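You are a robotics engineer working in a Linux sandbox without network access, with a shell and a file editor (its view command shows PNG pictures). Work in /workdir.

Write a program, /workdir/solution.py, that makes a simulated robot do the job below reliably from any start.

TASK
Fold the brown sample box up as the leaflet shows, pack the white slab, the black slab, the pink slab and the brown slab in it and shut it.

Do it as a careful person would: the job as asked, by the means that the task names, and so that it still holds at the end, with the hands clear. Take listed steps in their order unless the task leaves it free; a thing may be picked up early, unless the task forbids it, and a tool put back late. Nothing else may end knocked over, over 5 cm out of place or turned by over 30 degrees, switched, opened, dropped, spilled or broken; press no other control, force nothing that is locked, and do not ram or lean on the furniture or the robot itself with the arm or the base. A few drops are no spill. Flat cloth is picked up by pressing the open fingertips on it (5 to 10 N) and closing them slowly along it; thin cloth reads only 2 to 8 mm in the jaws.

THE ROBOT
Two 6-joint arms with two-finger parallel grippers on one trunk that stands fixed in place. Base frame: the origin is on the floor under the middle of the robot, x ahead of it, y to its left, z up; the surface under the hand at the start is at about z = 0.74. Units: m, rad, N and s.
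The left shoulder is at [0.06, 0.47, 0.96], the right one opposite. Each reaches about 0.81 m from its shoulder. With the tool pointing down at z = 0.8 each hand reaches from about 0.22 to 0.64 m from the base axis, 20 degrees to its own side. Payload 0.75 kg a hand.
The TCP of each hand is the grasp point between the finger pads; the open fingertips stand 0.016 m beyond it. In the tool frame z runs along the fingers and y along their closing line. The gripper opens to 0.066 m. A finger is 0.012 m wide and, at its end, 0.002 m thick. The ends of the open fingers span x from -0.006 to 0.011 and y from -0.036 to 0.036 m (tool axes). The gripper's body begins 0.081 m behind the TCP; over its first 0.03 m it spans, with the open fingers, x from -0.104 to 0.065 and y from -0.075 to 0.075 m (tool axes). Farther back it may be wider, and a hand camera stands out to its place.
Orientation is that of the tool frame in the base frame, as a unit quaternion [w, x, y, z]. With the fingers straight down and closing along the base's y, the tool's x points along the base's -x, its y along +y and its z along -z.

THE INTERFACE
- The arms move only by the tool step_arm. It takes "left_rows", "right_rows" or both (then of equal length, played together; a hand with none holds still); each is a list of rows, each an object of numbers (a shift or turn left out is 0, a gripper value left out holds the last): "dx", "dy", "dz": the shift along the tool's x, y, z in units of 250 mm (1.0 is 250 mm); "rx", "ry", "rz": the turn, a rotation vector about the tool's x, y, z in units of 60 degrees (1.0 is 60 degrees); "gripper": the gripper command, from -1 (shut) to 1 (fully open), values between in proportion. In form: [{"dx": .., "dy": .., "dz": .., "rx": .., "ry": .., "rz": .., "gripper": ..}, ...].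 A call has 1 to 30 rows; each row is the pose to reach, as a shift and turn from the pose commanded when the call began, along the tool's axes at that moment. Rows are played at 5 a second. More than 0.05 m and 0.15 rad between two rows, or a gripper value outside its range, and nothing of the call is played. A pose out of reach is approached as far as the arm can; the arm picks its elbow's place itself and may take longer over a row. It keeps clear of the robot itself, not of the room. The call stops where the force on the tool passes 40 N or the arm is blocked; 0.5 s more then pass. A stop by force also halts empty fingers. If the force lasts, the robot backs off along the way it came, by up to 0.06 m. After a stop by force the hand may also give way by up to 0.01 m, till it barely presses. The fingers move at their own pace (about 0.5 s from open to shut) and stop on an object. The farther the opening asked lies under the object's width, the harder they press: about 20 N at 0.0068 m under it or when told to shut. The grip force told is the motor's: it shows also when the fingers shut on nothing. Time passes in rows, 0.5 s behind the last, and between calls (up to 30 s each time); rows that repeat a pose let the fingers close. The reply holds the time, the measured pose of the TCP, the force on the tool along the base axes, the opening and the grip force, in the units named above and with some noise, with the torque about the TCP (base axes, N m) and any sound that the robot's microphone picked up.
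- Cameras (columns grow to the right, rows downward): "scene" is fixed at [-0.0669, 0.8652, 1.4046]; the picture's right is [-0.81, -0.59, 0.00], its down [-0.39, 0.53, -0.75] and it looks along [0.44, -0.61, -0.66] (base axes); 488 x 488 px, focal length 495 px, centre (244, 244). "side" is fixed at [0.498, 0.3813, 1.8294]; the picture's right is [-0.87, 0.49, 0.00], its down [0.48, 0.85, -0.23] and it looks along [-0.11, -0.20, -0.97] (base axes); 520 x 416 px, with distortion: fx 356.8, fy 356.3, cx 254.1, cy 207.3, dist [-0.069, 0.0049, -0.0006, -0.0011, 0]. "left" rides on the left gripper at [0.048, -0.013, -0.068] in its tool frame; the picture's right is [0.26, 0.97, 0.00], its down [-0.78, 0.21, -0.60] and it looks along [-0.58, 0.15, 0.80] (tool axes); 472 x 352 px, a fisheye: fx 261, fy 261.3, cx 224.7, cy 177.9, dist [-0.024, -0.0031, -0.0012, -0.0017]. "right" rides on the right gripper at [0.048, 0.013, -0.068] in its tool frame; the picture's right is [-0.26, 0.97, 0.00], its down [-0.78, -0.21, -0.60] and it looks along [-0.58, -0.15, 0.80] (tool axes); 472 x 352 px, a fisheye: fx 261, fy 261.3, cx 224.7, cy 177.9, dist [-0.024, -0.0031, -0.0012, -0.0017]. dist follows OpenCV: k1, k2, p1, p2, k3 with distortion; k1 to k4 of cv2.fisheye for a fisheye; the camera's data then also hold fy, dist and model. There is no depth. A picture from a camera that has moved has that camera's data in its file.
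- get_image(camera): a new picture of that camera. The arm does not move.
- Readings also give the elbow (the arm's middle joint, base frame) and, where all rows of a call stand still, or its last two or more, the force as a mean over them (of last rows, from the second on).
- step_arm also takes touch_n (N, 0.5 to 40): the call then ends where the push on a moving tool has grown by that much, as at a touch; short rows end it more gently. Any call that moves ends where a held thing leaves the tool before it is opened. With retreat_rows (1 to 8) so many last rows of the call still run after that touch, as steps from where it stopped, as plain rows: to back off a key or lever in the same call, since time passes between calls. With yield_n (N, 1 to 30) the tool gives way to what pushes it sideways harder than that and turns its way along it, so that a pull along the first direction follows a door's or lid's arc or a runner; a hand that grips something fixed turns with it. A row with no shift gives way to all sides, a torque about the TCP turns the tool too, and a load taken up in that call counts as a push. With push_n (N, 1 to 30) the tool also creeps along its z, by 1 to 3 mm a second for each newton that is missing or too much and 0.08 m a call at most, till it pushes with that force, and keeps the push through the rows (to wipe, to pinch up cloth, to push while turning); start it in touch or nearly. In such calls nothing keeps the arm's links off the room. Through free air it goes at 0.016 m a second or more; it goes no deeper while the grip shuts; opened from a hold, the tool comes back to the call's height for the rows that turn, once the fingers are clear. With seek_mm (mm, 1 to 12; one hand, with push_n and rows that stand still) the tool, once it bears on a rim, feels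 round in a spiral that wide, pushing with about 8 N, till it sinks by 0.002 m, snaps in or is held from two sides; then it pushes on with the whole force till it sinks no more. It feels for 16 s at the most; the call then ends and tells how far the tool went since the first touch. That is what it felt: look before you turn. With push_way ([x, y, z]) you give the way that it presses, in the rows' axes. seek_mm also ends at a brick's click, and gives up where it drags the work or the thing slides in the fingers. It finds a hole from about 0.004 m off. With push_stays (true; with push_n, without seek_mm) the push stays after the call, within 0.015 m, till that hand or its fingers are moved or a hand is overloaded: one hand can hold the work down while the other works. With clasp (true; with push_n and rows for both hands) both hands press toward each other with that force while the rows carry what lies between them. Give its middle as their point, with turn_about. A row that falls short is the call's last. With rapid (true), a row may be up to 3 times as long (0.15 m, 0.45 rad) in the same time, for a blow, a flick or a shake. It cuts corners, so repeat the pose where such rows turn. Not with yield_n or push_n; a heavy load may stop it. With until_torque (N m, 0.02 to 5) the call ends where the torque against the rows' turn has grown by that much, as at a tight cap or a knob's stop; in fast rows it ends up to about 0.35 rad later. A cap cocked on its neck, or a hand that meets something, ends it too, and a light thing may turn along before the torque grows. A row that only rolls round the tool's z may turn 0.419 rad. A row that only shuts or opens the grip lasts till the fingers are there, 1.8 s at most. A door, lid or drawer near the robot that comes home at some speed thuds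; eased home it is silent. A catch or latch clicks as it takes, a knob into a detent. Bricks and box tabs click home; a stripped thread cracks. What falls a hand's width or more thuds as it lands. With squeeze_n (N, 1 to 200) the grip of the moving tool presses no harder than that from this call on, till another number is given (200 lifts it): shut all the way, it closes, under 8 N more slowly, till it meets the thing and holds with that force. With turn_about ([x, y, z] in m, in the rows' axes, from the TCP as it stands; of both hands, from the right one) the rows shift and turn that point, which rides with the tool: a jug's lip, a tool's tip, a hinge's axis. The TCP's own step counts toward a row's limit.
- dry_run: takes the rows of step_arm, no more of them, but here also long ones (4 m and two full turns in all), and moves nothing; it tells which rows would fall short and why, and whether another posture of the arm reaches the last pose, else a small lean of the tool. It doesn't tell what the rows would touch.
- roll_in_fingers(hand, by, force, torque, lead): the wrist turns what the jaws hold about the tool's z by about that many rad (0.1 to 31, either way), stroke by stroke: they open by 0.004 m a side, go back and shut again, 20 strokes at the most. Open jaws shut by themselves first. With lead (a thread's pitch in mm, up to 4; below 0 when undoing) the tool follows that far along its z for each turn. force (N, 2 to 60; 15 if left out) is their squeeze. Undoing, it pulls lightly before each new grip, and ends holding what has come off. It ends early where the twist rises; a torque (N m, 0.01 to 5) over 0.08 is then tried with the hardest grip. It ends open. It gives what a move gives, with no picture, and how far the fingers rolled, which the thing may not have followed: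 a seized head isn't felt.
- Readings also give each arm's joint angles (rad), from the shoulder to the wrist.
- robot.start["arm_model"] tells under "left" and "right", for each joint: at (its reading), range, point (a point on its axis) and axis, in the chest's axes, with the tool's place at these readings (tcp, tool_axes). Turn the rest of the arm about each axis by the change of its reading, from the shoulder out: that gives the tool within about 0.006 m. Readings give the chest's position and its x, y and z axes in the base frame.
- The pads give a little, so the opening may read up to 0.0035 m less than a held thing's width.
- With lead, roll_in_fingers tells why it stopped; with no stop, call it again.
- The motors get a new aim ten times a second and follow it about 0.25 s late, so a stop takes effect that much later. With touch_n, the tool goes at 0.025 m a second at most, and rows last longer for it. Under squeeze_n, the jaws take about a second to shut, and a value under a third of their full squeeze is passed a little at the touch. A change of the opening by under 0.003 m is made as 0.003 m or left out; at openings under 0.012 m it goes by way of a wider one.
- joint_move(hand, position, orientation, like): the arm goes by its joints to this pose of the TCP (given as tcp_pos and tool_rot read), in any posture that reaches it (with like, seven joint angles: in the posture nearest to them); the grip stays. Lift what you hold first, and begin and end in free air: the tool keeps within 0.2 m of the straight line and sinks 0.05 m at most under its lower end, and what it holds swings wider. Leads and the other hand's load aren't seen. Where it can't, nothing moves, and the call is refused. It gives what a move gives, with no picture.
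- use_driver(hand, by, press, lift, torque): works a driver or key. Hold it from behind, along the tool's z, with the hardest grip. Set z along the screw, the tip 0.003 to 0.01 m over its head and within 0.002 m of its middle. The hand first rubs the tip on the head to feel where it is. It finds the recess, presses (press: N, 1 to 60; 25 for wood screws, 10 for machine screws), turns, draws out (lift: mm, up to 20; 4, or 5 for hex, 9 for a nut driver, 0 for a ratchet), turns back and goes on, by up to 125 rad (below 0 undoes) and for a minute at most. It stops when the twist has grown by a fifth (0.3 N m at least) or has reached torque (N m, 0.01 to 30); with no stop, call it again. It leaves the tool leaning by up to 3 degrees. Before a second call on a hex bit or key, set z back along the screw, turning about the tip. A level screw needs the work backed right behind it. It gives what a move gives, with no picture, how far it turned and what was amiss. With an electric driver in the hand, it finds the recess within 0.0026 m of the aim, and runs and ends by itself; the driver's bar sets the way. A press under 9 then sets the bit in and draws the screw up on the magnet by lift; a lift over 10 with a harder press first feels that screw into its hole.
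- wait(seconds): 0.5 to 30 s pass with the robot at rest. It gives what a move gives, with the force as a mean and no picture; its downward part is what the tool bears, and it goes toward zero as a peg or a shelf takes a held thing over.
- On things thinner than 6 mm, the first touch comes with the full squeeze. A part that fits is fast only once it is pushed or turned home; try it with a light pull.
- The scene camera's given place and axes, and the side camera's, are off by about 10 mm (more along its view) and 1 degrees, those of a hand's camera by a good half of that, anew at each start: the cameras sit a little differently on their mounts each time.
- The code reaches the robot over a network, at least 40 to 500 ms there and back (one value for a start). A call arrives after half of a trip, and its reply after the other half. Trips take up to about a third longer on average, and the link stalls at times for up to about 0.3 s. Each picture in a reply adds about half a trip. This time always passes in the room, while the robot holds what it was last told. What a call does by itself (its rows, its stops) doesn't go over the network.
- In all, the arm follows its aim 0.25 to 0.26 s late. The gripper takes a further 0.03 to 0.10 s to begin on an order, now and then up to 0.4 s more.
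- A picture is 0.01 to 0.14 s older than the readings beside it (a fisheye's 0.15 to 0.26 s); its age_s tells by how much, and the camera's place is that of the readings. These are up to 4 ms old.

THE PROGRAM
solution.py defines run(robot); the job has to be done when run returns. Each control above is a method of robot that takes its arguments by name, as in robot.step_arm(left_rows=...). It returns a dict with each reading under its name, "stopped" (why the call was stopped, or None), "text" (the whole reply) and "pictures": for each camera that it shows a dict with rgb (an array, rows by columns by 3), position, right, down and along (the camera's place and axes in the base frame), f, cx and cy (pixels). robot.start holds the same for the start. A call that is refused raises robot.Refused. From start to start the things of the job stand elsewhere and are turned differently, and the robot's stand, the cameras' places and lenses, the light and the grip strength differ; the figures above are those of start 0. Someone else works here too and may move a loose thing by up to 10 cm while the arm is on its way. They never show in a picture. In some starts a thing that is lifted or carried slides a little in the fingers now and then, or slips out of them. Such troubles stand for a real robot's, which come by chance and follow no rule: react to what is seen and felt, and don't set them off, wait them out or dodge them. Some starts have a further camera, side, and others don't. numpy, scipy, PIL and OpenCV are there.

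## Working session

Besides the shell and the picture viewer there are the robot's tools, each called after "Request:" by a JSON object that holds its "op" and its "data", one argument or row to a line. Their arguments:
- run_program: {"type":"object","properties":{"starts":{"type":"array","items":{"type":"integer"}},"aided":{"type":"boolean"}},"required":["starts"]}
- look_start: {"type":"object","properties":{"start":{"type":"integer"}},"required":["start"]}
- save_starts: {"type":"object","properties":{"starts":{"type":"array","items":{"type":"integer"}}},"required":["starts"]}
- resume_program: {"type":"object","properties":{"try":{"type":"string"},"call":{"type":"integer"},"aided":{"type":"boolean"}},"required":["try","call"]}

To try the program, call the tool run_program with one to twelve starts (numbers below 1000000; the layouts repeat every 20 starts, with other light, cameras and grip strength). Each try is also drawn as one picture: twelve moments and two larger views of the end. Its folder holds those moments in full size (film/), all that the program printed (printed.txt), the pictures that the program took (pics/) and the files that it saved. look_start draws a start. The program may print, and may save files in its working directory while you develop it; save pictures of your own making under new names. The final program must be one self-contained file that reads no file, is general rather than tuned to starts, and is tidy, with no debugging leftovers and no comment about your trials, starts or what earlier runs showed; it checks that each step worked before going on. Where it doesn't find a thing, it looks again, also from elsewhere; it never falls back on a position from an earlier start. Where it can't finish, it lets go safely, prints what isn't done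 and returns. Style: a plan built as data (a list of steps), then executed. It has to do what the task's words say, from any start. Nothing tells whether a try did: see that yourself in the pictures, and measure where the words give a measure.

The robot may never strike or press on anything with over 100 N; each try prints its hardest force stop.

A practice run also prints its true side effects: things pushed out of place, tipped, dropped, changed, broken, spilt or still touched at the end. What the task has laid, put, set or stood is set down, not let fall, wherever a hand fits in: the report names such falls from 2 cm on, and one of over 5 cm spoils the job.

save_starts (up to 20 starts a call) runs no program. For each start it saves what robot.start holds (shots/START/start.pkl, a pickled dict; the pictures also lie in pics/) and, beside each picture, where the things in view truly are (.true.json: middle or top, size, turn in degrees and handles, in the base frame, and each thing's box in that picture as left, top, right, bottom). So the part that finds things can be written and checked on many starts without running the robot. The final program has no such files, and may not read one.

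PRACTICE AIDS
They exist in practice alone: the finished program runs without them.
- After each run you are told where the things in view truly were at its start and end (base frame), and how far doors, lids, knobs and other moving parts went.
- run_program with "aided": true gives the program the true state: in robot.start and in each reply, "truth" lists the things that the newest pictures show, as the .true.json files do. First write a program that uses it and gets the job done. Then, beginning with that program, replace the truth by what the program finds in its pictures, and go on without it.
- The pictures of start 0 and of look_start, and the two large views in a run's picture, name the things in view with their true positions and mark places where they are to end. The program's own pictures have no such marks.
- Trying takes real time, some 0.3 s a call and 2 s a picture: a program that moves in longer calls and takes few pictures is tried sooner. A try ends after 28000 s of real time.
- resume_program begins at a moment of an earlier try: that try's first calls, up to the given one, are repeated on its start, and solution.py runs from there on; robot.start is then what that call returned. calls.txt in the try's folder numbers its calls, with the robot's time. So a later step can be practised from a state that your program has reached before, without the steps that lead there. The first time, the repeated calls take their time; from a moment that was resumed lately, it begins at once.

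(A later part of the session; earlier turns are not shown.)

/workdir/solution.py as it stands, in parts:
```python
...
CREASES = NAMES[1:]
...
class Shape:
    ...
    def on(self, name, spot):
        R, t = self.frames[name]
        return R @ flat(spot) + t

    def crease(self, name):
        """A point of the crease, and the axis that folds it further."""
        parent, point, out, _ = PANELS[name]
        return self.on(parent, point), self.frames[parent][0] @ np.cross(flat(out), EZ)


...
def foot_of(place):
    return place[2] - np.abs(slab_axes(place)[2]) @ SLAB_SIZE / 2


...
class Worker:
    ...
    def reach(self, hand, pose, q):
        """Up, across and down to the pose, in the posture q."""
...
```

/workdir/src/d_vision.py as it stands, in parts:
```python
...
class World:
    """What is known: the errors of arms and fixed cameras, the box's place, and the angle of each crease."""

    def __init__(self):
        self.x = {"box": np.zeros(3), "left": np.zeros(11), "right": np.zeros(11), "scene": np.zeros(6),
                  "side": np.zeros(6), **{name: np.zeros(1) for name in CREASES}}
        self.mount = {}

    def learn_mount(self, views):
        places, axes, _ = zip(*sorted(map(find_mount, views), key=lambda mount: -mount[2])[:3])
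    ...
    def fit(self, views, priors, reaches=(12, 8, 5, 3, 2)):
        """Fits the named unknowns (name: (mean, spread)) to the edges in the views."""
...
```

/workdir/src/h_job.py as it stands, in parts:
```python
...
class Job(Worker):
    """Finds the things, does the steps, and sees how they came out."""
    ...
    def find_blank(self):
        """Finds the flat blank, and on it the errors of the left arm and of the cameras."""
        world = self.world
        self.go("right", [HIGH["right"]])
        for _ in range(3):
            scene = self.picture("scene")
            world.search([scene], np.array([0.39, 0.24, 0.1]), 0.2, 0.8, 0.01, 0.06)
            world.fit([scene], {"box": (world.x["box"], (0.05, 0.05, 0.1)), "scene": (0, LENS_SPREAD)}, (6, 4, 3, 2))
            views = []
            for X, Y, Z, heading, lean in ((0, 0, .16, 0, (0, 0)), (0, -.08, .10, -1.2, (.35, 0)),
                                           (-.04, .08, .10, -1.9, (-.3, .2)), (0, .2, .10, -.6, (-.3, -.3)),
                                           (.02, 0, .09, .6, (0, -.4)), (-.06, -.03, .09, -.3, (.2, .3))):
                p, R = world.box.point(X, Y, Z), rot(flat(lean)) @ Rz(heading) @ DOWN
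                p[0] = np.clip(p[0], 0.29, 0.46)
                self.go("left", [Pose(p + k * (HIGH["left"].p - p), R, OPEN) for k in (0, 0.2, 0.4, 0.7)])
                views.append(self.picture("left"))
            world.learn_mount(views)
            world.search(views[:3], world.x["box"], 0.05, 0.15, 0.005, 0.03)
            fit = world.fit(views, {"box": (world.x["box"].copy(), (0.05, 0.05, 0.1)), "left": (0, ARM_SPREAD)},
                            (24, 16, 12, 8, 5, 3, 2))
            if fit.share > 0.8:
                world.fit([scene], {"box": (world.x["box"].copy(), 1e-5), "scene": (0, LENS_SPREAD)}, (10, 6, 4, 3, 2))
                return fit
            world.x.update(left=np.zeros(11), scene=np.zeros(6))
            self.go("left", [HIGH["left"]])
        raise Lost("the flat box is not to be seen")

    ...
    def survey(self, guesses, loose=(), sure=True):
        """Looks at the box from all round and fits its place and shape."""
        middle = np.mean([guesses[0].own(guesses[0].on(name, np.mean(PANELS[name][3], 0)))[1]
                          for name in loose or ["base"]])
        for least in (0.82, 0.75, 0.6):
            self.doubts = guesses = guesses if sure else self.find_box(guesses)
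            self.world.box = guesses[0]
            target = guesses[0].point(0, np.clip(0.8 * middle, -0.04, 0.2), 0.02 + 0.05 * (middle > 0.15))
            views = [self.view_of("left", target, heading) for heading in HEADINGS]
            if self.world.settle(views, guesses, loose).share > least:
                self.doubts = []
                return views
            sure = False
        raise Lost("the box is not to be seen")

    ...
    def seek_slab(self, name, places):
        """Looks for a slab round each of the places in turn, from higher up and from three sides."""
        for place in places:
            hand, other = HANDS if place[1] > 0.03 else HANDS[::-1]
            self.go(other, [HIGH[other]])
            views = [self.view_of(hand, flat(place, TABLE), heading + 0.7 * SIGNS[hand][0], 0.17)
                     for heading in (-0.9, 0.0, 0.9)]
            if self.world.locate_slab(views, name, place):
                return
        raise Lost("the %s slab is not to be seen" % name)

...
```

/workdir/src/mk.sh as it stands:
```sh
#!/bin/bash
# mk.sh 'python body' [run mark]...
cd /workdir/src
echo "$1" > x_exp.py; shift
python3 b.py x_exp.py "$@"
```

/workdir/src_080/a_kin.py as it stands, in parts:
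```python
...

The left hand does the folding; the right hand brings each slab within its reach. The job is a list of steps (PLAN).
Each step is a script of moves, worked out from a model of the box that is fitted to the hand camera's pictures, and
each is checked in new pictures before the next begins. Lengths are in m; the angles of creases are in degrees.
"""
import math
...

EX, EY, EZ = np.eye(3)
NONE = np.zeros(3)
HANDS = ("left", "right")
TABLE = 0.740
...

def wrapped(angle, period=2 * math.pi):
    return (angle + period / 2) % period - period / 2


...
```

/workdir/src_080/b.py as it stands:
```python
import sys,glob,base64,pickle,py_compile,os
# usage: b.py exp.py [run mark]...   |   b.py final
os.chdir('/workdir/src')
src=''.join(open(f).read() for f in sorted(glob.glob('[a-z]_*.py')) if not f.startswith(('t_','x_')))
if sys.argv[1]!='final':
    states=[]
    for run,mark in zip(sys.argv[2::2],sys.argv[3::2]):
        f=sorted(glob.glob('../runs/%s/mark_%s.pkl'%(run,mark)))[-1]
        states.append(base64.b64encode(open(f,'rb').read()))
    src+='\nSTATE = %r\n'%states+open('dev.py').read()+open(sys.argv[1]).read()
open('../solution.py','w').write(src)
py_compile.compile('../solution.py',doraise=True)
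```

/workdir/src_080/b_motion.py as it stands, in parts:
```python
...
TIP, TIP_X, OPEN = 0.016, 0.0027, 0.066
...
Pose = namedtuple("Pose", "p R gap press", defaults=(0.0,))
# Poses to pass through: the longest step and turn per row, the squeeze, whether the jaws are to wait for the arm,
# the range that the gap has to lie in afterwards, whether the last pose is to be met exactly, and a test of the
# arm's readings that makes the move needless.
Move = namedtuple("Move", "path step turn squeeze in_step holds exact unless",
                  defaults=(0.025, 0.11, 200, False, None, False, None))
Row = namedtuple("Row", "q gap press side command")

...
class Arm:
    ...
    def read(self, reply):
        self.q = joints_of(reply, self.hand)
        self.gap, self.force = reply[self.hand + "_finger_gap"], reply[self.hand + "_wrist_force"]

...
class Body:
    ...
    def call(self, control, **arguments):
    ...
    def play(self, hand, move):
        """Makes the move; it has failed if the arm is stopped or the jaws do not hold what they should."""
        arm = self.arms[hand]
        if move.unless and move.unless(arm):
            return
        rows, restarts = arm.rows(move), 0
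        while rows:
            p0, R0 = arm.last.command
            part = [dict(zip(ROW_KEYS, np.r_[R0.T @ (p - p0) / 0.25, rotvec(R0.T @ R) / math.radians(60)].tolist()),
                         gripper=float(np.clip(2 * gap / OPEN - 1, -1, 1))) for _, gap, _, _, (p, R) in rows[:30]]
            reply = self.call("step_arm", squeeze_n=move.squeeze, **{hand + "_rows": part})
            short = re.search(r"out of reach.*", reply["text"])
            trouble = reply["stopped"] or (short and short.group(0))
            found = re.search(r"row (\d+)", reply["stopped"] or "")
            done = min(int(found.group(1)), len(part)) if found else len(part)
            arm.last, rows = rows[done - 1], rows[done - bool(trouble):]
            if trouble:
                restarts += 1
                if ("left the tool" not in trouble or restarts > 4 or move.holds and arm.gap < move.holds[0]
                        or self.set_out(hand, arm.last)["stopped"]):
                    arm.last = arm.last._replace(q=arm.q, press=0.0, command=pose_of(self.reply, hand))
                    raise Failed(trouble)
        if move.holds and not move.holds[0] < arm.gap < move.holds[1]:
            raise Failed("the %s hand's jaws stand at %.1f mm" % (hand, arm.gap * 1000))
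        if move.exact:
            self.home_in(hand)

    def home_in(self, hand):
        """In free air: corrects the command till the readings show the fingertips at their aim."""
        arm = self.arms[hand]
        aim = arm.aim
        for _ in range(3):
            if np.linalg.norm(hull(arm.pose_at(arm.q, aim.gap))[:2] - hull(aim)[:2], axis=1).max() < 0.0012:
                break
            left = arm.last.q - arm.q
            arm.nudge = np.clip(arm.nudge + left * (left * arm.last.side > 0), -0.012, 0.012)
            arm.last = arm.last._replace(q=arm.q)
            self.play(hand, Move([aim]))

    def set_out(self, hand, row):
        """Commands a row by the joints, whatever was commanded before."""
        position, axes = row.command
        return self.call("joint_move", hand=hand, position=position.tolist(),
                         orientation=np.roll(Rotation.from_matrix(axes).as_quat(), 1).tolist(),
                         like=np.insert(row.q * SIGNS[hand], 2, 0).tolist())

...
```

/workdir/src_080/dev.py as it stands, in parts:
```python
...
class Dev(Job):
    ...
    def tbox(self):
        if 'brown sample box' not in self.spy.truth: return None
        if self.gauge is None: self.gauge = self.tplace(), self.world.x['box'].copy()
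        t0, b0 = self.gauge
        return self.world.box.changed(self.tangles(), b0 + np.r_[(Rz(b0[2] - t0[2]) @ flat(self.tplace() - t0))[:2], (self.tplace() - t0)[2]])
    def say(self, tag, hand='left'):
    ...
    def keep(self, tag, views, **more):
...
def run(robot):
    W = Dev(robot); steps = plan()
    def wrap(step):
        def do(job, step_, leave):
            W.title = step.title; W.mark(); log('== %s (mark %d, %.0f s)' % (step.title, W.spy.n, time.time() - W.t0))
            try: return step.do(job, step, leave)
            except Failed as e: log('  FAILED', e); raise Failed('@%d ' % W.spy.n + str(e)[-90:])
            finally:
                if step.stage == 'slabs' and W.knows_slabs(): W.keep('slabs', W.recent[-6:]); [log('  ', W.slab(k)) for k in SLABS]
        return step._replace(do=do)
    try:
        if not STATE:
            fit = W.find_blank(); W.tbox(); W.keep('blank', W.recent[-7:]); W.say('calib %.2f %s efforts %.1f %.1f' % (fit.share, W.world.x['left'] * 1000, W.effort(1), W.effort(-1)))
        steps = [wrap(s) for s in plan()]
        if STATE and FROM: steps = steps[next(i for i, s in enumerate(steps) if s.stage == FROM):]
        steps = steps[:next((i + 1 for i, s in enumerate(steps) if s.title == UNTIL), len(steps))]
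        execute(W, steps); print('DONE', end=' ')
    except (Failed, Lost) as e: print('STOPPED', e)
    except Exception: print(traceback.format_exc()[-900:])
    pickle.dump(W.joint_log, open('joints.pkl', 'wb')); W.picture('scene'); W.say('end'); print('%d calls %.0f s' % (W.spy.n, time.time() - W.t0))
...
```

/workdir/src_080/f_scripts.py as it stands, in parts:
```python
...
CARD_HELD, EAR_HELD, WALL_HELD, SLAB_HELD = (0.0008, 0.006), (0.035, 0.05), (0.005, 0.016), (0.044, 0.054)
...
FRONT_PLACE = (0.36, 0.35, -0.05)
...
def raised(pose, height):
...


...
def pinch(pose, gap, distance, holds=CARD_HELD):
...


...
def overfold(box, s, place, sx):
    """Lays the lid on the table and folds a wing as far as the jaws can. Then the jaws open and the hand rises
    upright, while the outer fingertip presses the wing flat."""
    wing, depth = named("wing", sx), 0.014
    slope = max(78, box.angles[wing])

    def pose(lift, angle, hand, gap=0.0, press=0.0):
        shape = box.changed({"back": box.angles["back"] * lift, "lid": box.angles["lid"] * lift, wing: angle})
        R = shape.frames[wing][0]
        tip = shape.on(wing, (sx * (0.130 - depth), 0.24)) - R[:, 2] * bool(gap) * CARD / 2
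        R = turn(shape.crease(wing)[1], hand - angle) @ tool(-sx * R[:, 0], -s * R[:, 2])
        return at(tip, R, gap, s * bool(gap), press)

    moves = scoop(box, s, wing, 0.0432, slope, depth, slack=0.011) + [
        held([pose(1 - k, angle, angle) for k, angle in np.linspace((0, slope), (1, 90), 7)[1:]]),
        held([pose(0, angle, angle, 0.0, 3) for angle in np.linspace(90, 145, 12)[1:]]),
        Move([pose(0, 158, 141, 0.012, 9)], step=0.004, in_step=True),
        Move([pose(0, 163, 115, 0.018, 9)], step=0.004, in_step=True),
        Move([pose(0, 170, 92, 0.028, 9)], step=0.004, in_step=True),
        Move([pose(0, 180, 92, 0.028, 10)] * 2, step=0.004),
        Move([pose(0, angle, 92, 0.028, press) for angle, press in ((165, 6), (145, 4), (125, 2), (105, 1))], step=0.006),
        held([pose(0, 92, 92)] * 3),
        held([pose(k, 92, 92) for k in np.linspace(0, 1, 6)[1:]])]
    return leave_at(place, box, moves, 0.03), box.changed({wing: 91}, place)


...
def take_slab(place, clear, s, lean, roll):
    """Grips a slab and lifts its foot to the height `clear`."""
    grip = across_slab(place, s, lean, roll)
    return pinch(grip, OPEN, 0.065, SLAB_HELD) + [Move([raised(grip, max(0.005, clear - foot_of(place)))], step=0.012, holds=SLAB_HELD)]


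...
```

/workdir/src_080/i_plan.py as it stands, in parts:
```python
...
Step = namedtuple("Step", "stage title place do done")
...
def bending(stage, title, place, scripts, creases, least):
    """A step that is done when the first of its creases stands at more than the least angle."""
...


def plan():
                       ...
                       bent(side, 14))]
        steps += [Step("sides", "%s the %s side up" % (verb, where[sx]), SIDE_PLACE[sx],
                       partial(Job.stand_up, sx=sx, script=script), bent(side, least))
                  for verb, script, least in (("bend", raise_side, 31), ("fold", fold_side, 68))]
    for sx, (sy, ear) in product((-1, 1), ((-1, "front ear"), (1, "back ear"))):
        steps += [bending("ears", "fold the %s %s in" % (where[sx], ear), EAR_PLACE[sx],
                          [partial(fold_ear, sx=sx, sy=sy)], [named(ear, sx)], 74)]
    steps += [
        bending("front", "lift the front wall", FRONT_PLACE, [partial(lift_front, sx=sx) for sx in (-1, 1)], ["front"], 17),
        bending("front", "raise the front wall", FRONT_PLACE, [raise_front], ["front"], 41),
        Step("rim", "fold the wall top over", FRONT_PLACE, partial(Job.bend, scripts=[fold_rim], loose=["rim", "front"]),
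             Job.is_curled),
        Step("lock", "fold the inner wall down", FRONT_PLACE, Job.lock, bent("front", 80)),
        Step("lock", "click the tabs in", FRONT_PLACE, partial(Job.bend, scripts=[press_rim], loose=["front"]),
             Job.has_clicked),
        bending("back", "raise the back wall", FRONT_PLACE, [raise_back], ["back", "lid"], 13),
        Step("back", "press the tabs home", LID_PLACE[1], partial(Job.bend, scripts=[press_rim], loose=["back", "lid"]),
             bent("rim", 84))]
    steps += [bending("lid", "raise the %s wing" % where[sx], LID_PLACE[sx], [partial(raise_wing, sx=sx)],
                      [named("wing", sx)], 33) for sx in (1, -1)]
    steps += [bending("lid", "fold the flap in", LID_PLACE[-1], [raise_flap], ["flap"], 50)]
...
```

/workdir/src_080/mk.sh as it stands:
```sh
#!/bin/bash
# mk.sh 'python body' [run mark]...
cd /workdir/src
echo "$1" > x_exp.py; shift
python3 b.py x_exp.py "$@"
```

```bash
cd /workdir
./e.sh <<'E'
sub('a_kin.py','''The left hand does the folding; the right hand brings each slab within its reach. The job is a list of steps (PLAN).
Each step is a script of moves, worked out from a model of the box that is fitted to the hand camera's pictures, and
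each is checked in new pictures before the next begins. Lengths are in m; the angles of creases are in degrees.
''','''The left hand does the folding; the right hand brings each slab within its reach. The job is a list of steps (see
plan and execute at the end). Each step is a script of moves, worked out from a model of the box that is fitted to
the hand camera's pictures, and each is checked in new pictures before the next begins.
Lengths are in m and forces in N. Creases and leans of the hand are in degrees; joints and places turn in rad.
''')
sub('a_kin.py','NONE = np.zeros(3)\n','')
sub('a_kin.py','''def wrapped(angle, period=2 * math.pi):
    return (angle + period / 2) % period - period / 2''','''def wrapped(angle):
    return (angle + math.pi) % math.tau - math.pi''')
sub('b_motion.py','''# Poses to pass through: the longest step and turn per row, the squeeze, whether the jaws are to wait for the arm,
# the range that the gap has to lie in afterwards, whether the last pose is to be met exactly, and a test of the
# arm's readings that makes the move needless.
Move = namedtuple("Move", "path step turn squeeze in_step holds exact unless",
                  defaults=(0.025, 0.11, 200, False, None, False, None))
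Row = ''','''# Poses to pass through: the longest step and turn per row, whether the jaws are to wait for the arm, the range that
# the gap has to lie in afterwards, whether the last pose is to be met exactly, and a test of the arm's readings
# that makes the move needless.
Move = namedtuple("Move", "path step turn in_step holds exact unless", defaults=(0.025, 0.11, False, None, False, None))
# One row: the joints that are aimed at, the gap, the press, the way each joint last went, and the pose to command.
Row = ''')
sub('b_motion.py','self.call("step_arm", squeeze_n=move.squeeze, **{hand + "_rows": part})','self.call("step_arm", **{hand + "_rows": part})')
sub('b_motion.py','''                if ("left the tool" not in trouble or restarts > 4 or move.holds and arm.gap < move.holds[0]
                        or self.set_out(hand, arm.last)["stopped"]):
''','''                if restarts > 4 or not self.takes_up(hand, move, trouble):
''')
sub('b_motion.py','''    def home_in(self, hand):''','''    def takes_up(self, hand, move, trouble):
        """Card that slides between the jaws stops a call as if it had left them. If it has not, the move goes on."""
        arm = self.arms[hand]
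        for _ in range(2):
            if "left the tool" not in trouble or move.holds and arm.gap < move.holds[0]:
                break
            trouble = self.set_out(hand, arm.last)["stopped"]
            if not trouble:
                return True
        return False

    def home_in(self, hand):''')
sub('d_vision.py','''        self.x = {"box": np.zeros(3), "left": np.zeros(11), "right": np.zeros(11), "scene": np.zeros(6),
                  "side": np.zeros(6), **{name: np.zeros(1) for name in CREASES}}''','''        self.x = {"box": np.zeros(3), "left": np.zeros(11), "right": np.zeros(11), "scene": np.zeros(6),
                  **{name: np.zeros(1) for name in CREASES}}''')
sub('d_vision.py','"""What is known: the errors of arms and fixed cameras, the box\'s place, and the angle of each crease."""','"""What is known: the errors of the arms and the scene camera, the places of box and slabs, and the creases."""')
sub('f_scripts.py','''        Move([pose(0, angle, 92, 0.028, press) for angle, press in ((165, 6), (145, 4), (125, 2), (105, 1))], step=0.006),''','''        Move([pose(0, angle, 92, 0.028, press) for angle, press in ((165, 6), (145, 4), (125, 2), (105, 1))],
             step=0.006),''')
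sub('f_scripts.py','''    return pinch(grip, OPEN, 0.065, SLAB_HELD) + [Move([raised(grip, max(0.005, clear - foot_of(place)))], step=0.012, holds=SLAB_HELD)]''','''    lifted = raised(grip, max(0.005, clear - foot_of(place)))
    return pinch(grip, OPEN, 0.065, SLAB_HELD) + [Move([lifted], step=0.012, holds=SLAB_HELD)]''')
sub('i_plan.py','''        bending("front", "lift the front wall", FRONT_PLACE, [partial(lift_front, sx=sx) for sx in (-1, 1)], ["front"], 17),
        bending("front", "raise the front wall", FRONT_PLACE, [raise_front], ["front"], 41),
        Step("rim", "fold the wall top over", FRONT_PLACE, partial(Job.bend, scripts=[fold_rim], loose=["rim", "front"]),
             Job.is_curled),''','''        bending("front", "lift the front wall", FRONT_PLACE, [partial(lift_front, sx=sx) for sx in (-1, 1)],
                ["front"], 17),
        bending("front", "raise the front wall", FRONT_PLACE, [raise_front], ["front"], 41),
        Step("rim", "fold the wall top over", FRONT_PLACE,
             partial(Job.bend, scripts=[fold_rim], loose=["rim", "front"]), Job.is_curled),''')
sub('h_job.py','''(10, 6, 4, 3, 2))
                return fit
''','''(10, 6, 4, 3, 2))
                return
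''')
sub('h_job.py','''                self.doubts = []
                return views
''','''                self.doubts = []
                return
''')
sub('h_job.py','''        """Looks for a slab round each of the places in turn, from higher up and from three sides."""
        for place in places:
''','''        """Looks for a slab from higher up and from three sides: round each of the places, then all over the table."""
        for place in places + [(x, y) for y in (0.1, -0.08, -0.26) for x in (0.37, 0.53)]:
''')
sub('dev.py',"fit = W.find_blank(); W.tbox(); W.keep('blank', W.recent[-7:]); W.say('calib %.2f %s efforts %.1f %.1f' % (fit.share, W.world","W.find_blank(); W.tbox(); W.keep('blank', W.recent[-7:]); W.say('calib %s efforts %.1f %.1f' % (W.world")
E
cd src; python3 b.py final; awk 'length>120 {print FILENAME": "FNR}' ../solution.py; python3 -m pyflakes ../solution.py 2>&1 | head; python3 - <<'E'
import ast,re
s=open('/workdir/solution.py').read(); t=ast.parse(s)
names=set()
for n in ast.walk(t):
    if isinstance(n,(ast.FunctionDef,ast.ClassDef)): names.add(n.name)
for n in t.body:
    if isinstance(n,ast.Assign):
        for a in ast.walk(n.targets[0]):
            if isinstance(a,ast.Name): names.add(a.id)
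print([n for n in names if len(re.findall(r'\b'+n+r'\b',s))<2], len(s.splitlines()))
E
grep -n "squeeze" ../solution.py | head; cat t_job.py
```

```text
python3.13: No module named pyflakes
['EX'] 1841
1173:    The inner finger swings the inner wall down, and the jaws squeeze it against the front wall. Leaning one way
# kinematic check of the whole job with a blind stand-in robot
from lib import *
import json,glob
from multiprocessing import Pool
def one(n):
    rng=np.random.default_rng(n); out=[]
    T={t['name']:t for f in glob.glob(f'../shots/{n%20}/pics/*.true.json') for t in json.load(open(f))['things']}; b=T['brown sample box']
    W=fake(n%20); W.world.x['left']=rng.normal(size=11)*ARM_SPREAD*[.1,.7,.7,1,1,1,.1,.1,.5,1,1]
    W.world.box=W.world.box.changed(place=np.array((*b['centre'][:2],np.radians(b['yaw'])))+rng.normal(size=3)*[.008,.008,.02])
    W.picture=lambda c:None; W.look_closely=lambda:True; W.see_slab=lambda h,n:0
    def settle(v,g,l): W.world.box=g[0].changed(place=g[0].place+rng.normal(size=3)*[.003,.003,.02]); return Fit(1,1)
    W.world.settle=settle
    for k in SLABS: W.world.x[k]=lying(T[k+' slab']['centre'],BOARD,np.radians(T[k+' slab']['yaw']))
    t=time.time(); steps=plan()
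    try: W.go('right',[HIGH['right']]); execute(W,steps); return n,'ok',W.rows,round(time.time()-t)
    except (Failed,Lost) as e: return n,str(e)
if __name__=='__main__':
    for r in Pool(2).map(one,map(int,sys.argv[1:])): print(r)
```

```bash
cd /workdir; ./e.sh <<'E'
sub('a_kin.py','EX, EY, EZ = np.eye(3)','EY, EZ = np.eye(3)[1:]')
E
cd src; time python3 t_job.py 2 4 2>&1 | tail; ./mk.sh "TRIES=4"; wc -l ../solution.py
```

```text
(2, 'ok', 2447, 5)
(4, 'ok', 2715, 4)
1980 ../solution.py
real	0m5.064s
user	0m9.586s
sys	0m0.092s
```

Request:
{"op": "run_program", "data": {
  "starts": [22,24,26,27,31,33,36,37,40,43,50,54],
  "aided": true
}}

```text
start 22: the program ran to its end; ended at 1705 s after 903 calls; force stops 0; side effects: none; picture: runs/081_start22/film.png
truly, at the start (base frame, m): brown sample box middle [0.391, 0.263, 0.741], turned -1.0 degrees; white slab middle [0.495, -0.042, 0.759], turned -133.0 degrees; brown sample box inside top [0.391, 0.265, 0.743], turned -1.0 degrees; black slab middle [0.431, -0.106, 0.759], turned -138.0 degrees; pink slab middle [0.569, -0.117, 0.759], turned -136.0 degrees; brown slab middle [0.506, -0.18, 0.759], turned -131.0 degrees; brown sample box left front ear middle [0.272, 0.142, 0.741], turned to -0.0 degrees (shut 90.0, open 0.0); brown sample box front wall middle [0.389, 0.141, 0.741], turned to -0.0 degrees (shut 90.0, open 0.0); brown sample box wall top middle [0.389, 0.112, 0.741], turned to -0.0 degrees (shut 90.0, open 0.0); brown sample box inner wall middle [0.389, 0.084, 0.741], turned to 0.0 degrees (shut 90.0, open 0.0); brown sample box left side middle [0.274, 0.265, 0.741], turned to 0.0 degrees (shut 90.0, open 0.0); sample job board middle [0.5, -0.111, 0.744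], turned -135.0 degrees; brown sample box right front ear middle [0.506, 0.139, 0.741], turned to -0.0 degrees (shut 90.0, open 0.0); brown sample box right side middle [0.508, 0.262, 0.741], turned to 0.0 degrees (shut 90.0, open 0.0); brown sample box left back ear middle [0.275, 0.387, 0.741], turned to 0.0 degrees (shut 90.0, open 0.0); brown sample box back wall middle [0.392, 0.386, 0.741], turned to -0.0 degrees (shut 90.0, open 0.0)
truly, at the end (base frame, m): brown sample box middle [0.372, 0.252, 0.741], turned -1.0 degrees; white slab middle [0.41, 0.296, 0.753], turned 179.0 degrees; brown sample box inside top [0.372, 0.254, 0.743], turned -1.0 degrees; black slab middle [0.338, 0.299, 0.753], turned 179.0 degrees; pink slab middle [0.407, 0.214, 0.753], turned 0.0 degrees; brown slab middle [0.336, 0.217, 0.753], turned 179.0 degrees; brown sample box wall top middle [0.371, 0.159, 0.793], turned to 89.7 degrees (shut 90.0, open 0.0); brown sample box right lid wing middle [0.458, 0.256, 0.769], turned to 90.4 degrees (shut 90.0, open 0.0); brown sample box right side middle [0.463, 0.251, 0.767], turned to 89.6 degrees (shut 90.0, open 0.0); brown sample box right front ear middle [0.433, 0.158, 0.767], turned to 89.6 degrees (shut 90.0, open 0.0); brown sample box lid middle [0.372, 0.259, 0.789], turned to 94.4 degrees (shut 90.0, open 0.0); brown sample box inner wall middle [0.371, 0.162, 0.767], turned to 89.5 degrees (shut 90.0, open 0.0); brown sample box lid flap middle [0.371, 0.167, 0.765], turned to 85.3 degrees (shut 90.0, open 0.0); brown sample box front wall middle [0.371, 0.155, 0.767], turned to 89.4 degrees (shut 90.0, open 0.0); brown sample box right back ear middle [0.436, 0.345, 0.767], turned to 89.6 degrees (shut 90.0, open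 0.0); brown sample box left front ear middle [0.308, 0.159, 0.767], turned to 89.6 degrees (shut 90.0, open 0.0)
truly, parts that move: brown sample box left front ear turns from 90 (shut) to 0 (open) degrees: -0 at the start, -1.4 to 160.5 on the way, 89.6 at the end; brown sample box front wall turns from 90 (shut) to 0 (open) degrees: -0 at the start, -0 to 100 on the way, 89.4 at the end; brown sample box wall top turns from 90 (shut) to 0 (open) degrees: -0 at the start, -0 to 97.6 on the way, 89.7 at the end; brown sample box inner wall turns from 90 (shut) to 0 (open) degrees: 0 at the start, 0 to 108.3 on the way, 89.5 at the end; brown sample box left side turns from 90 (shut) to 0 (open) degrees: 0 at the start, 0 to 91.6 on the way, 89.6 at the end; brown sample box right front ear turns from 90 (shut) to 0 (open) degrees: -0 at the start, -2.4 to 160.6 on the way, 89.6 at the end; brown sample box right side turns from 90 (shut) to 0 (open) degrees: 0 at the start, 0 to 125.2 on the way, 89.6 at the end; brown sample box left back ear turns from 90 (shut) to 0 (open) degrees: 0 at the start, -1.3 to 159.6 on the way, 89.6 at the end
Trouble at 'fold the far wing in': @541 w 10 (left hand): the held thing left the tool; the commanded pose is now the measured one
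Trouble at 'fetch the brown slab': @788 w 6 (right hand): the held thing left the tool; the commanded pose is now the measured one
Trouble at 'fetch the brown slab': @815 the brown slab is not where it should be
DONE 903 calls 1993 s

start 24: the program ran to its end; ended at 1394 s after 856 calls; force stops 0; side effects: none; picture: runs/081_start24/film.png
truly, at the start (base frame, m): brown sample box middle [0.288, 0.194, 0.741], turned -6.0 degrees; white slab middle [0.42, -0.112, 0.759], turned 173.0 degrees; brown sample box inside top [0.288, 0.196, 0.743], turned -6.0 degrees; black slab middle [0.331, -0.098, 0.759], turned 168.0 degrees; pink slab middle [0.404, -0.216, 0.759], turned 170.0 degrees; brown slab middle [0.315, -0.202, 0.759], turned 175.0 degrees; sample job board middle [0.368, -0.157, 0.744], turned 171.0 degrees; brown sample box front wall middle [0.276, 0.073, 0.741], turned to -0.0 degrees (shut 90.0, open 0.0); brown sample box wall top middle [0.273, 0.044, 0.741], turned to -0.0 degrees (shut 90.0, open 0.0); brown sample box inner wall middle [0.27, 0.016, 0.741], turned to 0.0 degrees (shut 90.0, open 0.0); brown sample box left front ear middle [0.16, 0.084, 0.741], turned to -0.0 degrees (shut 90.0, open 0.0); brown sample box left side middle [0.172, 0.206, 0.741], turned to -0.0 degrees (shut 90.0, open 0.0); brown sample box right front ear middle [0.393, 0.061, 0.741], turned to -0.0 degrees (shut 90.0, open 0.0); brown sample box right side middle [0.405, 0.183, 0.741], turned to 0.0 degrees (shut 90.0, open 0.0); brown sample box back wall middle [0.3, 0.316, 0.741], turned to -0.0 degrees (shut 90.0, open 0.0); brown sample box left back ear middle [0.184, 0.327, 0.741], turned to 0.0 degrees (shut 90.0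, open 0.0)
truly, at the end (base frame, m): brown sample box middle [0.368, 0.242, 0.741], turned -1.0 degrees; white slab middle [0.404, 0.285, 0.753], turned 179.0 degrees; brown sample box inside top [0.368, 0.244, 0.743], turned -1.0 degrees; black slab middle [0.333, 0.289, 0.753], turned 178.0 degrees; pink slab middle [0.401, 0.205, 0.753], turned 178.0 degrees; brown slab middle [0.331, 0.209, 0.753], turned 179.0 degrees; brown sample box wall top middle [0.366, 0.148, 0.793], turned to 89.0 degrees (shut 90.0, open 0.0); brown sample box right front ear middle [0.428, 0.147, 0.767], turned to 89.6 degrees (shut 90.0, open 0.0); brown sample box right lid wing middle [0.454, 0.245, 0.769], turned to 92.1 degrees (shut 90.0, open 0.0); brown sample box right side middle [0.459, 0.24, 0.767], turned to 89.6 degrees (shut 90.0, open 0.0); brown sample box lid middle [0.368, 0.249, 0.789], turned to 94.4 degrees (shut 90.0, open 0.0); brown sample box inner wall middle [0.366, 0.152, 0.768], turned to 90.2 degrees (shut 90.0, open 0.0); brown sample box front wall middle [0.366, 0.145, 0.767], turned to 89.4 degrees (shut 90.0, open 0.0); brown sample box lid flap middle [0.366, 0.157, 0.765], turned to 85.3 degrees (shut 90.0, open 0.0); brown sample box right back ear middle [0.432, 0.334, 0.767], turned to 89.6 degrees (shut 90.0, open 0.0); brown sample box back wall middle [0.369, 0.34, 0.767], turned to 87.6 degrees (shut 90.0, open 0.0)
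truly, parts that move: brown sample box front wall turns from 90 (shut) to 0 (open) degrees: -0 at the start, -0 to 99.4 on the way, 89.4 at the end; brown sample box wall top turns from 90 (shut) to 0 (open) degrees: -0 at the start, -0 to 97.3 on the way, 89 at the end; brown sample box inner wall turns from 90 (shut) to 0 (open) degrees: 0 at the start, 0 to 107.3 on the way, 90.2 at the end; brown sample box left front ear turns from 90 (shut) to 0 (open) degrees: -0 at the start, -1.4 to 159.8 on the way, 89.6 at the end; brown sample box left side turns from 90 (shut) to 0 (open) degrees: -0 at the start, -0 to 91.6 on the way, 89.6 at the end; brown sample box right front ear turns from 90 (shut) to 0 (open) degrees: -0 at the start, -1.7 to 160.4 on the way, 89.6 at the end; brown sample box right side turns from 90 (shut) to 0 (open) degrees: 0 at the start, 0 to 124.4 on the way, 89.6 at the end; brown sample box back wall turns from 90 (shut) to 0 (open) degrees: -0 at the start, -2.6 to 87.6 on the way, 87.6 at the end
DONE 856 calls 1750 s

start 26: the program ran to its end; ended at 1486 s after 839 calls; force stops 0; side effects: none; picture: runs/081_start26/film.png
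truly, at the start (base frame, m): brown sample box middle [0.363, 0.173, 0.741], turned 17.0 degrees; white slab middle [0.341, -0.235, 0.759], turned 2.0 degrees; brown sample box inside top [0.362, 0.175, 0.743], turned 17.0 degrees; black slab middle [0.431, -0.235, 0.759], turned -3.0 degrees; pink slab middle [0.341, -0.13, 0.759], turned -1.0 degrees; brown slab middle [0.431, -0.13, 0.759], turned 4.0 degrees; brown sample box left side middle [0.251, 0.139, 0.741], turned to 0.0 degrees (shut 90.0, open 0.0); brown sample box front wall middle [0.398, 0.056, 0.741], turned to -0.0 degrees (shut 90.0, open 0.0); sample job board middle [0.386, -0.183, 0.744], turned 0.0 degrees; brown sample box left front ear middle [0.287, 0.022, 0.741], turned to -0.0 degrees (shut 90.0, open 0.0); brown sample box wall top middle [0.407, 0.029, 0.741], turned to -0.0 degrees (shut 90.0, open 0.0); brown sample box inner wall middle [0.415, 0.001, 0.741], turned to 0.0 degrees (shut 90.0, open 0.0); brown sample box back wall middle [0.327, 0.29, 0.741], turned to -0.0 degrees (shut 90.0, open 0.0); brown sample box right side middle [0.475, 0.208, 0.741], turned to -0.0 degrees (shut 90.0, open 0.0); brown sample box left back ear middle [0.215, 0.255, 0.741], turned to 0.0 degrees (shut 90.0, open 0.0); brown sample box right front ear middle [0.51, 0.09, 0.741], turned to -0.0 degrees (shut 90.0, open 0.0)
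truly, at the end (base frame, m): brown sample box middle [0.365, 0.236, 0.741], turned -1.0 degrees; white slab middle [0.403, 0.281, 0.753], turned -1.0 degrees; brown sample box inside top [0.365, 0.238, 0.743], turned -1.0 degrees; black slab middle [0.332, 0.284, 0.753], turned -1.0 degrees; pink slab middle [0.4, 0.201, 0.753], turned -1.0 degrees; brown slab middle [0.329, 0.2, 0.753], turned -1.0 degrees; brown sample box wall top middle [0.364, 0.143, 0.793], turned to 89.2 degrees (shut 90.0, open 0.0); brown sample box right lid wing middle [0.452, 0.239, 0.769], turned to 92.3 degrees (shut 90.0, open 0.0); brown sample box right front ear middle [0.426, 0.142, 0.767], turned to 89.6 degrees (shut 90.0, open 0.0); brown sample box right side middle [0.457, 0.234, 0.767], turned to 89.6 degrees (shut 90.0, open 0.0); brown sample box lid middle [0.365, 0.243, 0.789], turned to 94.4 degrees (shut 90.0, open 0.0); brown sample box inner wall middle [0.364, 0.146, 0.767], turned to 90.0 degrees (shut 90.0, open 0.0); brown sample box lid flap middle [0.364, 0.151, 0.765], turned to 85.4 degrees (shut 90.0, open 0.0); brown sample box front wall middle [0.364, 0.139, 0.767], turned to 89.4 degrees (shut 90.0, open 0.0); brown sample box right back ear middle [0.43, 0.328, 0.767], turned to 89.6 degrees (shut 90.0, open 0.0); brown sample box left front ear middle [0.301, 0.144, 0.767], turned to 89.6 degrees (shut 90.0, open 0.0)
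truly, parts that move: brown sample box left side turns from 90 (shut) to 0 (open) degrees: 0 at the start, 0 to 91.6 on the way, 89.6 at the end; brown sample box front wall turns from 90 (shut) to 0 (open) degrees: -0 at the start, -0 to 93.1 on the way, 89.4 at the end; brown sample box left front ear turns from 90 (shut) to 0 (open) degrees: -0 at the start, -2.1 to 157.6 on the way, 89.6 at the end; brown sample box wall top turns from 90 (shut) to 0 (open) degrees: -0 at the start, -0 to 93.6 on the way, 89.2 at the end; brown sample box inner wall turns from 90 (shut) to 0 (open) degrees: 0 at the start, 0 to 108.1 on the way, 90 at the end; brown sample box back wall turns from 90 (shut) to 0 (open) degrees: -0 at the start, -2.7 to 87.7 on the way, 87.7 at the end; brown sample box right side turns from 90 (shut) to 0 (open) degrees: -0 at the start, -0 to 123.9 on the way, 89.6 at the end; brown sample box left back ear turns from 90 (shut) to 0 (open) degrees: 0 at the start, -1.3 to 161.6 on the way, 89.6 at the end
Trouble at 'pack the white slab': @586 the left hand's jaws stand at 0.0 mm
DONE 839 calls 1749 s

start 27: the program ran to its end; ended at 1519 s after 784 calls; force stops 0; side effects: none; picture: runs/081_start27/film.png
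truly, at the start (base frame, m): brown sample box middle [0.316, 0.169, 0.741], turned 10.0 degrees; white slab middle [0.497, -0.215, 0.759], turned 113.0 degrees; brown sample box inside top [0.315, 0.171, 0.743], turned 10.0 degrees; black slab middle [0.465, -0.132, 0.759], turned 108.0 degrees; pink slab middle [0.399, -0.253, 0.759], turned 110.0 degrees; brown slab middle [0.367, -0.17, 0.759], turned 115.0 degrees; brown sample box front wall middle [0.338, 0.049, 0.741], turned to -0.0 degrees (shut 90.0, open 0.0); brown sample box wall top middle [0.343, 0.02, 0.741], turned to -0.0 degrees (shut 90.0, open 0.0); brown sample box inner wall middle [0.348, -0.008, 0.741], turned to 0.0 degrees (shut 90.0, open 0.0); brown sample box right front ear middle [0.453, 0.069, 0.741], turned to -0.0 degrees (shut 90.0, open 0.0); brown sample box left front ear middle [0.223, 0.027, 0.741], turned to -0.0 degrees (shut 90.0, open 0.0); brown sample box right side middle [0.431, 0.19, 0.741], turned to 0.0 degrees (shut 90.0, open 0.0); sample job board middle [0.432, -0.192, 0.744], turned 111.0 degrees; brown sample box left side middle [0.201, 0.148, 0.741], turned to 0.0 degrees (shut 90.0, open 0.0); brown sample box back wall middle [0.294, 0.289, 0.741], turned to -0.0 degrees (shut 90.0, open 0.0); brown sample box right back ear middle [0.409, 0.31, 0.741], turned to 0.0 degrees (shut 90.0, open 0.0)
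truly, at the end (base frame, m): brown sample box middle [0.376, 0.243, 0.741], turned 1.0 degrees; white slab middle [0.412, 0.288, 0.753], turned 180.0 degrees; black slab middle [0.337, 0.29, 0.753], turned -180.0 degrees; pink slab middle [0.412, 0.21, 0.753], turned -179.0 degrees; brown slab middle [0.34, 0.211, 0.753], turned -180.0 degrees; brown sample box wall top middle [0.377, 0.15, 0.793], turned to 90.0 degrees (shut 90.0, open 0.0); brown sample box right lid wing middle [0.462, 0.249, 0.769], turned to 92.0 degrees (shut 90.0, open 0.0); brown sample box right side middle [0.467, 0.245, 0.767], turned to 89.6 degrees (shut 90.0, open 0.0); brown sample box lid middle [0.376, 0.251, 0.789], turned to 94.4 degrees (shut 90.0, open 0.0); brown sample box inner wall middle [0.377, 0.154, 0.767], turned to 89.2 degrees (shut 90.0, open 0.0); brown sample box lid flap middle [0.377, 0.158, 0.765], turned to 85.3 degrees (shut 90.0, open 0.0); brown sample box front wall middle [0.377, 0.147, 0.767], turned to 89.4 degrees (shut 90.0, open 0.0); brown sample box right back ear middle [0.437, 0.338, 0.767], turned to 89.5 degrees (shut 90.0, open 0.0); brown sample box left front ear middle [0.315, 0.149, 0.767], turned to 89.6 degrees (shut 90.0, open 0.0); brown sample box back wall middle [0.374, 0.341, 0.767], turned to 87.6 degrees (shut 90.0, open 0.0); brown sample box left lid wing middle [0.288, 0.246, 0.769], turned to 89.0 degrees (shut 90.0, open 0.0)
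truly, parts that move: brown sample box front wall turns from 90 (shut) to 0 (open) degrees: -0 at the start, -0 to 93.9 on the way, 89.4 at the end; brown sample box wall top turns from 90 (shut) to 0 (open) degrees: -0 at the start, -0 to 97.4 on the way, 90 at the end; brown sample box inner wall turns from 90 (shut) to 0 (open) degrees: 0 at the start, 0 to 109.3 on the way, 89.2 at the end; brown sample box right front ear turns from 90 (shut) to 0 (open) degrees: -0 at the start, -2.8 to 160.3 on the way, 89.6 at the end; brown sample box left front ear turns from 90 (shut) to 0 (open) degrees: -0 at the start, -1.3 to 159.8 on the way, 89.6 at the end; brown sample box right side turns from 90 (shut) to 0 (open) degrees: 0 at the start, 0 to 120 on the way, 89.6 at the end; brown sample box left side turns from 90 (shut) to 0 (open) degrees: 0 at the start, 0 to 91 on the way, 89.6 at the end; brown sample box back wall turns from 90 (shut) to 0 (open) degrees: -0 at the start, -2.7 to 87.6 on the way, 87.6 at the end
DONE 784 calls 1784 s

start 31: the program ran to its end; ended at 1348 s after 834 calls; force stops 0; side effects: none; picture: runs/081_start31/film.png
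truly, at the start (base frame, m): brown sample box middle [0.375, 0.269, 0.741], turned 1.0 degrees; white slab middle [0.456, -0.212, 0.759], turned 10.0 degrees; brown sample box inside top [0.375, 0.271, 0.743], turned 1.0 degrees; black slab middle [0.545, -0.199, 0.759], turned 5.0 degrees; pink slab middle [0.441, -0.108, 0.759], turned 7.0 degrees; brown slab middle [0.53, -0.095, 0.759], turned 12.0 degrees; sample job board middle [0.493, -0.154, 0.744], turned 8.0 degrees; brown sample box left front ear middle [0.261, 0.144, 0.741], turned to -0.0 degrees (shut 90.0, open 0.0); brown sample box wall top middle [0.378, 0.118, 0.741], turned to -0.0 degrees (shut 90.0, open 0.0); brown sample box front wall middle [0.378, 0.147, 0.741], turned to -0.0 degrees (shut 90.0, open 0.0); brown sample box inner wall middle [0.379, 0.09, 0.741], turned to 0.0 degrees (shut 90.0, open 0.0); brown sample box left side middle [0.257, 0.266, 0.741], turned to 0.0 degrees (shut 90.0, open 0.0); brown sample box right front ear middle [0.495, 0.15, 0.741], turned to -0.0 degrees (shut 90.0, open 0.0); brown sample box left back ear middle [0.255, 0.388, 0.741], turned to 0.0 degrees (shut 90.0, open 0.0); brown sample box right side middle [0.492, 0.272, 0.741], turned to 0.0 degrees (shut 90.0, open 0.0); brown sample box back wall middle [0.371, 0.391, 0.741], turned to -0.0 degrees (shut 90.0, open 0.0)
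truly, at the end (base frame, m): brown sample box middle [0.377, 0.242, 0.741], turned 0.0 degrees; white slab middle [0.415, 0.287, 0.753], turned -1.0 degrees; brown sample box inside top [0.377, 0.243, 0.743], turned 0.0 degrees; black slab middle [0.342, 0.29, 0.753], turned 0.0 degrees; pink slab middle [0.415, 0.207, 0.753], turned 0.0 degrees; brown slab middle [0.343, 0.21, 0.753], turned 0.0 degrees; brown sample box wall top middle [0.377, 0.148, 0.793], turned to 88.7 degrees (shut 90.0, open 0.0); brown sample box right lid wing middle [0.464, 0.245, 0.769], turned to 91.8 degrees (shut 90.0, open 0.0); brown sample box right side middle [0.469, 0.241, 0.767], turned to 89.6 degrees (shut 90.0, open 0.0); brown sample box right front ear middle [0.439, 0.148, 0.767], turned to 89.6 degrees (shut 90.0, open 0.0); brown sample box lid middle [0.377, 0.249, 0.789], turned to 94.4 degrees (shut 90.0, open 0.0); brown sample box inner wall middle [0.377, 0.152, 0.768], turned to 90.5 degrees (shut 90.0, open 0.0); brown sample box lid flap middle [0.377, 0.156, 0.765], turned to 85.4 degrees (shut 90.0, open 0.0); brown sample box front wall middle [0.377, 0.145, 0.767], turned to 89.4 degrees (shut 90.0, open 0.0); brown sample box right back ear middle [0.441, 0.335, 0.767], turned to 89.6 degrees (shut 90.0, open 0.0); brown sample box left front ear middle [0.314, 0.149, 0.767], turned to 89.6 degrees (shut 90.0, open 0.0)
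truly, parts that move: brown sample box left front ear turns from 90 (shut) to 0 (open) degrees: -0 at the start, -1.8 to 160.2 on the way, 89.6 at the end; brown sample box wall top turns from 90 (shut) to 0 (open) degrees: -0 at the start, -0 to 97.3 on the way, 88.7 at the end; brown sample box front wall turns from 90 (shut) to 0 (open) degrees: -0 at the start, -0 to 99.8 on the way, 89.4 at the end; brown sample box inner wall turns from 90 (shut) to 0 (open) degrees: 0 at the start, 0 to 107.7 on the way, 90.5 at the end; brown sample box left side turns from 90 (shut) to 0 (open) degrees: 0 at the start, 0 to 91.6 on the way, 89.6 at the end; brown sample box right front ear turns from 90 (shut) to 0 (open) degrees: -0 at the start, -2.5 to 159.1 on the way, 89.6 at the end; brown sample box left back ear turns from 90 (shut) to 0 (open) degrees: 0 at the start, -1.3 to 160.9 on the way, 89.5 at the end; brown sample box right side turns from 90 (shut) to 0 (open) degrees: 0 at the start, 0 to 123.7 on the way, 89.6 at the end
DONE 834 calls 1677 s

start 33: the program ran to its end; ended at 1624 s after 847 calls; force stops 0; side effects: none; picture: runs/081_start33/film.png
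truly, at the start (base frame, m): brown sample box middle [0.404, 0.228, 0.741], turned -4.0 degrees; white slab middle [0.453, -0.253, 0.759], turned 37.0 degrees; brown sample box inside top [0.404, 0.229, 0.743], turned -4.0 degrees; black slab middle [0.527, -0.202, 0.759], turned 32.0 degrees; pink slab middle [0.393, -0.166, 0.759], turned 34.0 degrees; brown slab middle [0.468, -0.115, 0.759], turned 39.0 degrees; sample job board middle [0.461, -0.184, 0.744], turned 35.0 degrees; brown sample box wall top middle [0.393, 0.077, 0.741], turned to -0.0 degrees (shut 90.0, open 0.0); brown sample box front wall middle [0.395, 0.106, 0.741], turned to -0.0 degrees (shut 90.0, open 0.0); brown sample box inner wall middle [0.391, 0.049, 0.741], turned to 0.0 degrees (shut 90.0, open 0.0); brown sample box left front ear middle [0.278, 0.114, 0.741], turned to -0.0 degrees (shut 90.0, open 0.0); brown sample box left side middle [0.287, 0.236, 0.741], turned to 0.0 degrees (shut 90.0, open 0.0); brown sample box right front ear middle [0.512, 0.097, 0.741], turned to -0.0 degrees (shut 90.0, open 0.0); brown sample box right side middle [0.521, 0.219, 0.741], turned to 0.0 degrees (shut 90.0, open 0.0); brown sample box back wall middle [0.413, 0.35, 0.741], turned to -0.0 degrees (shut 90.0, open 0.0); box leaflet middle [0.67, 0.207, 0.873], turned -94.0 degrees
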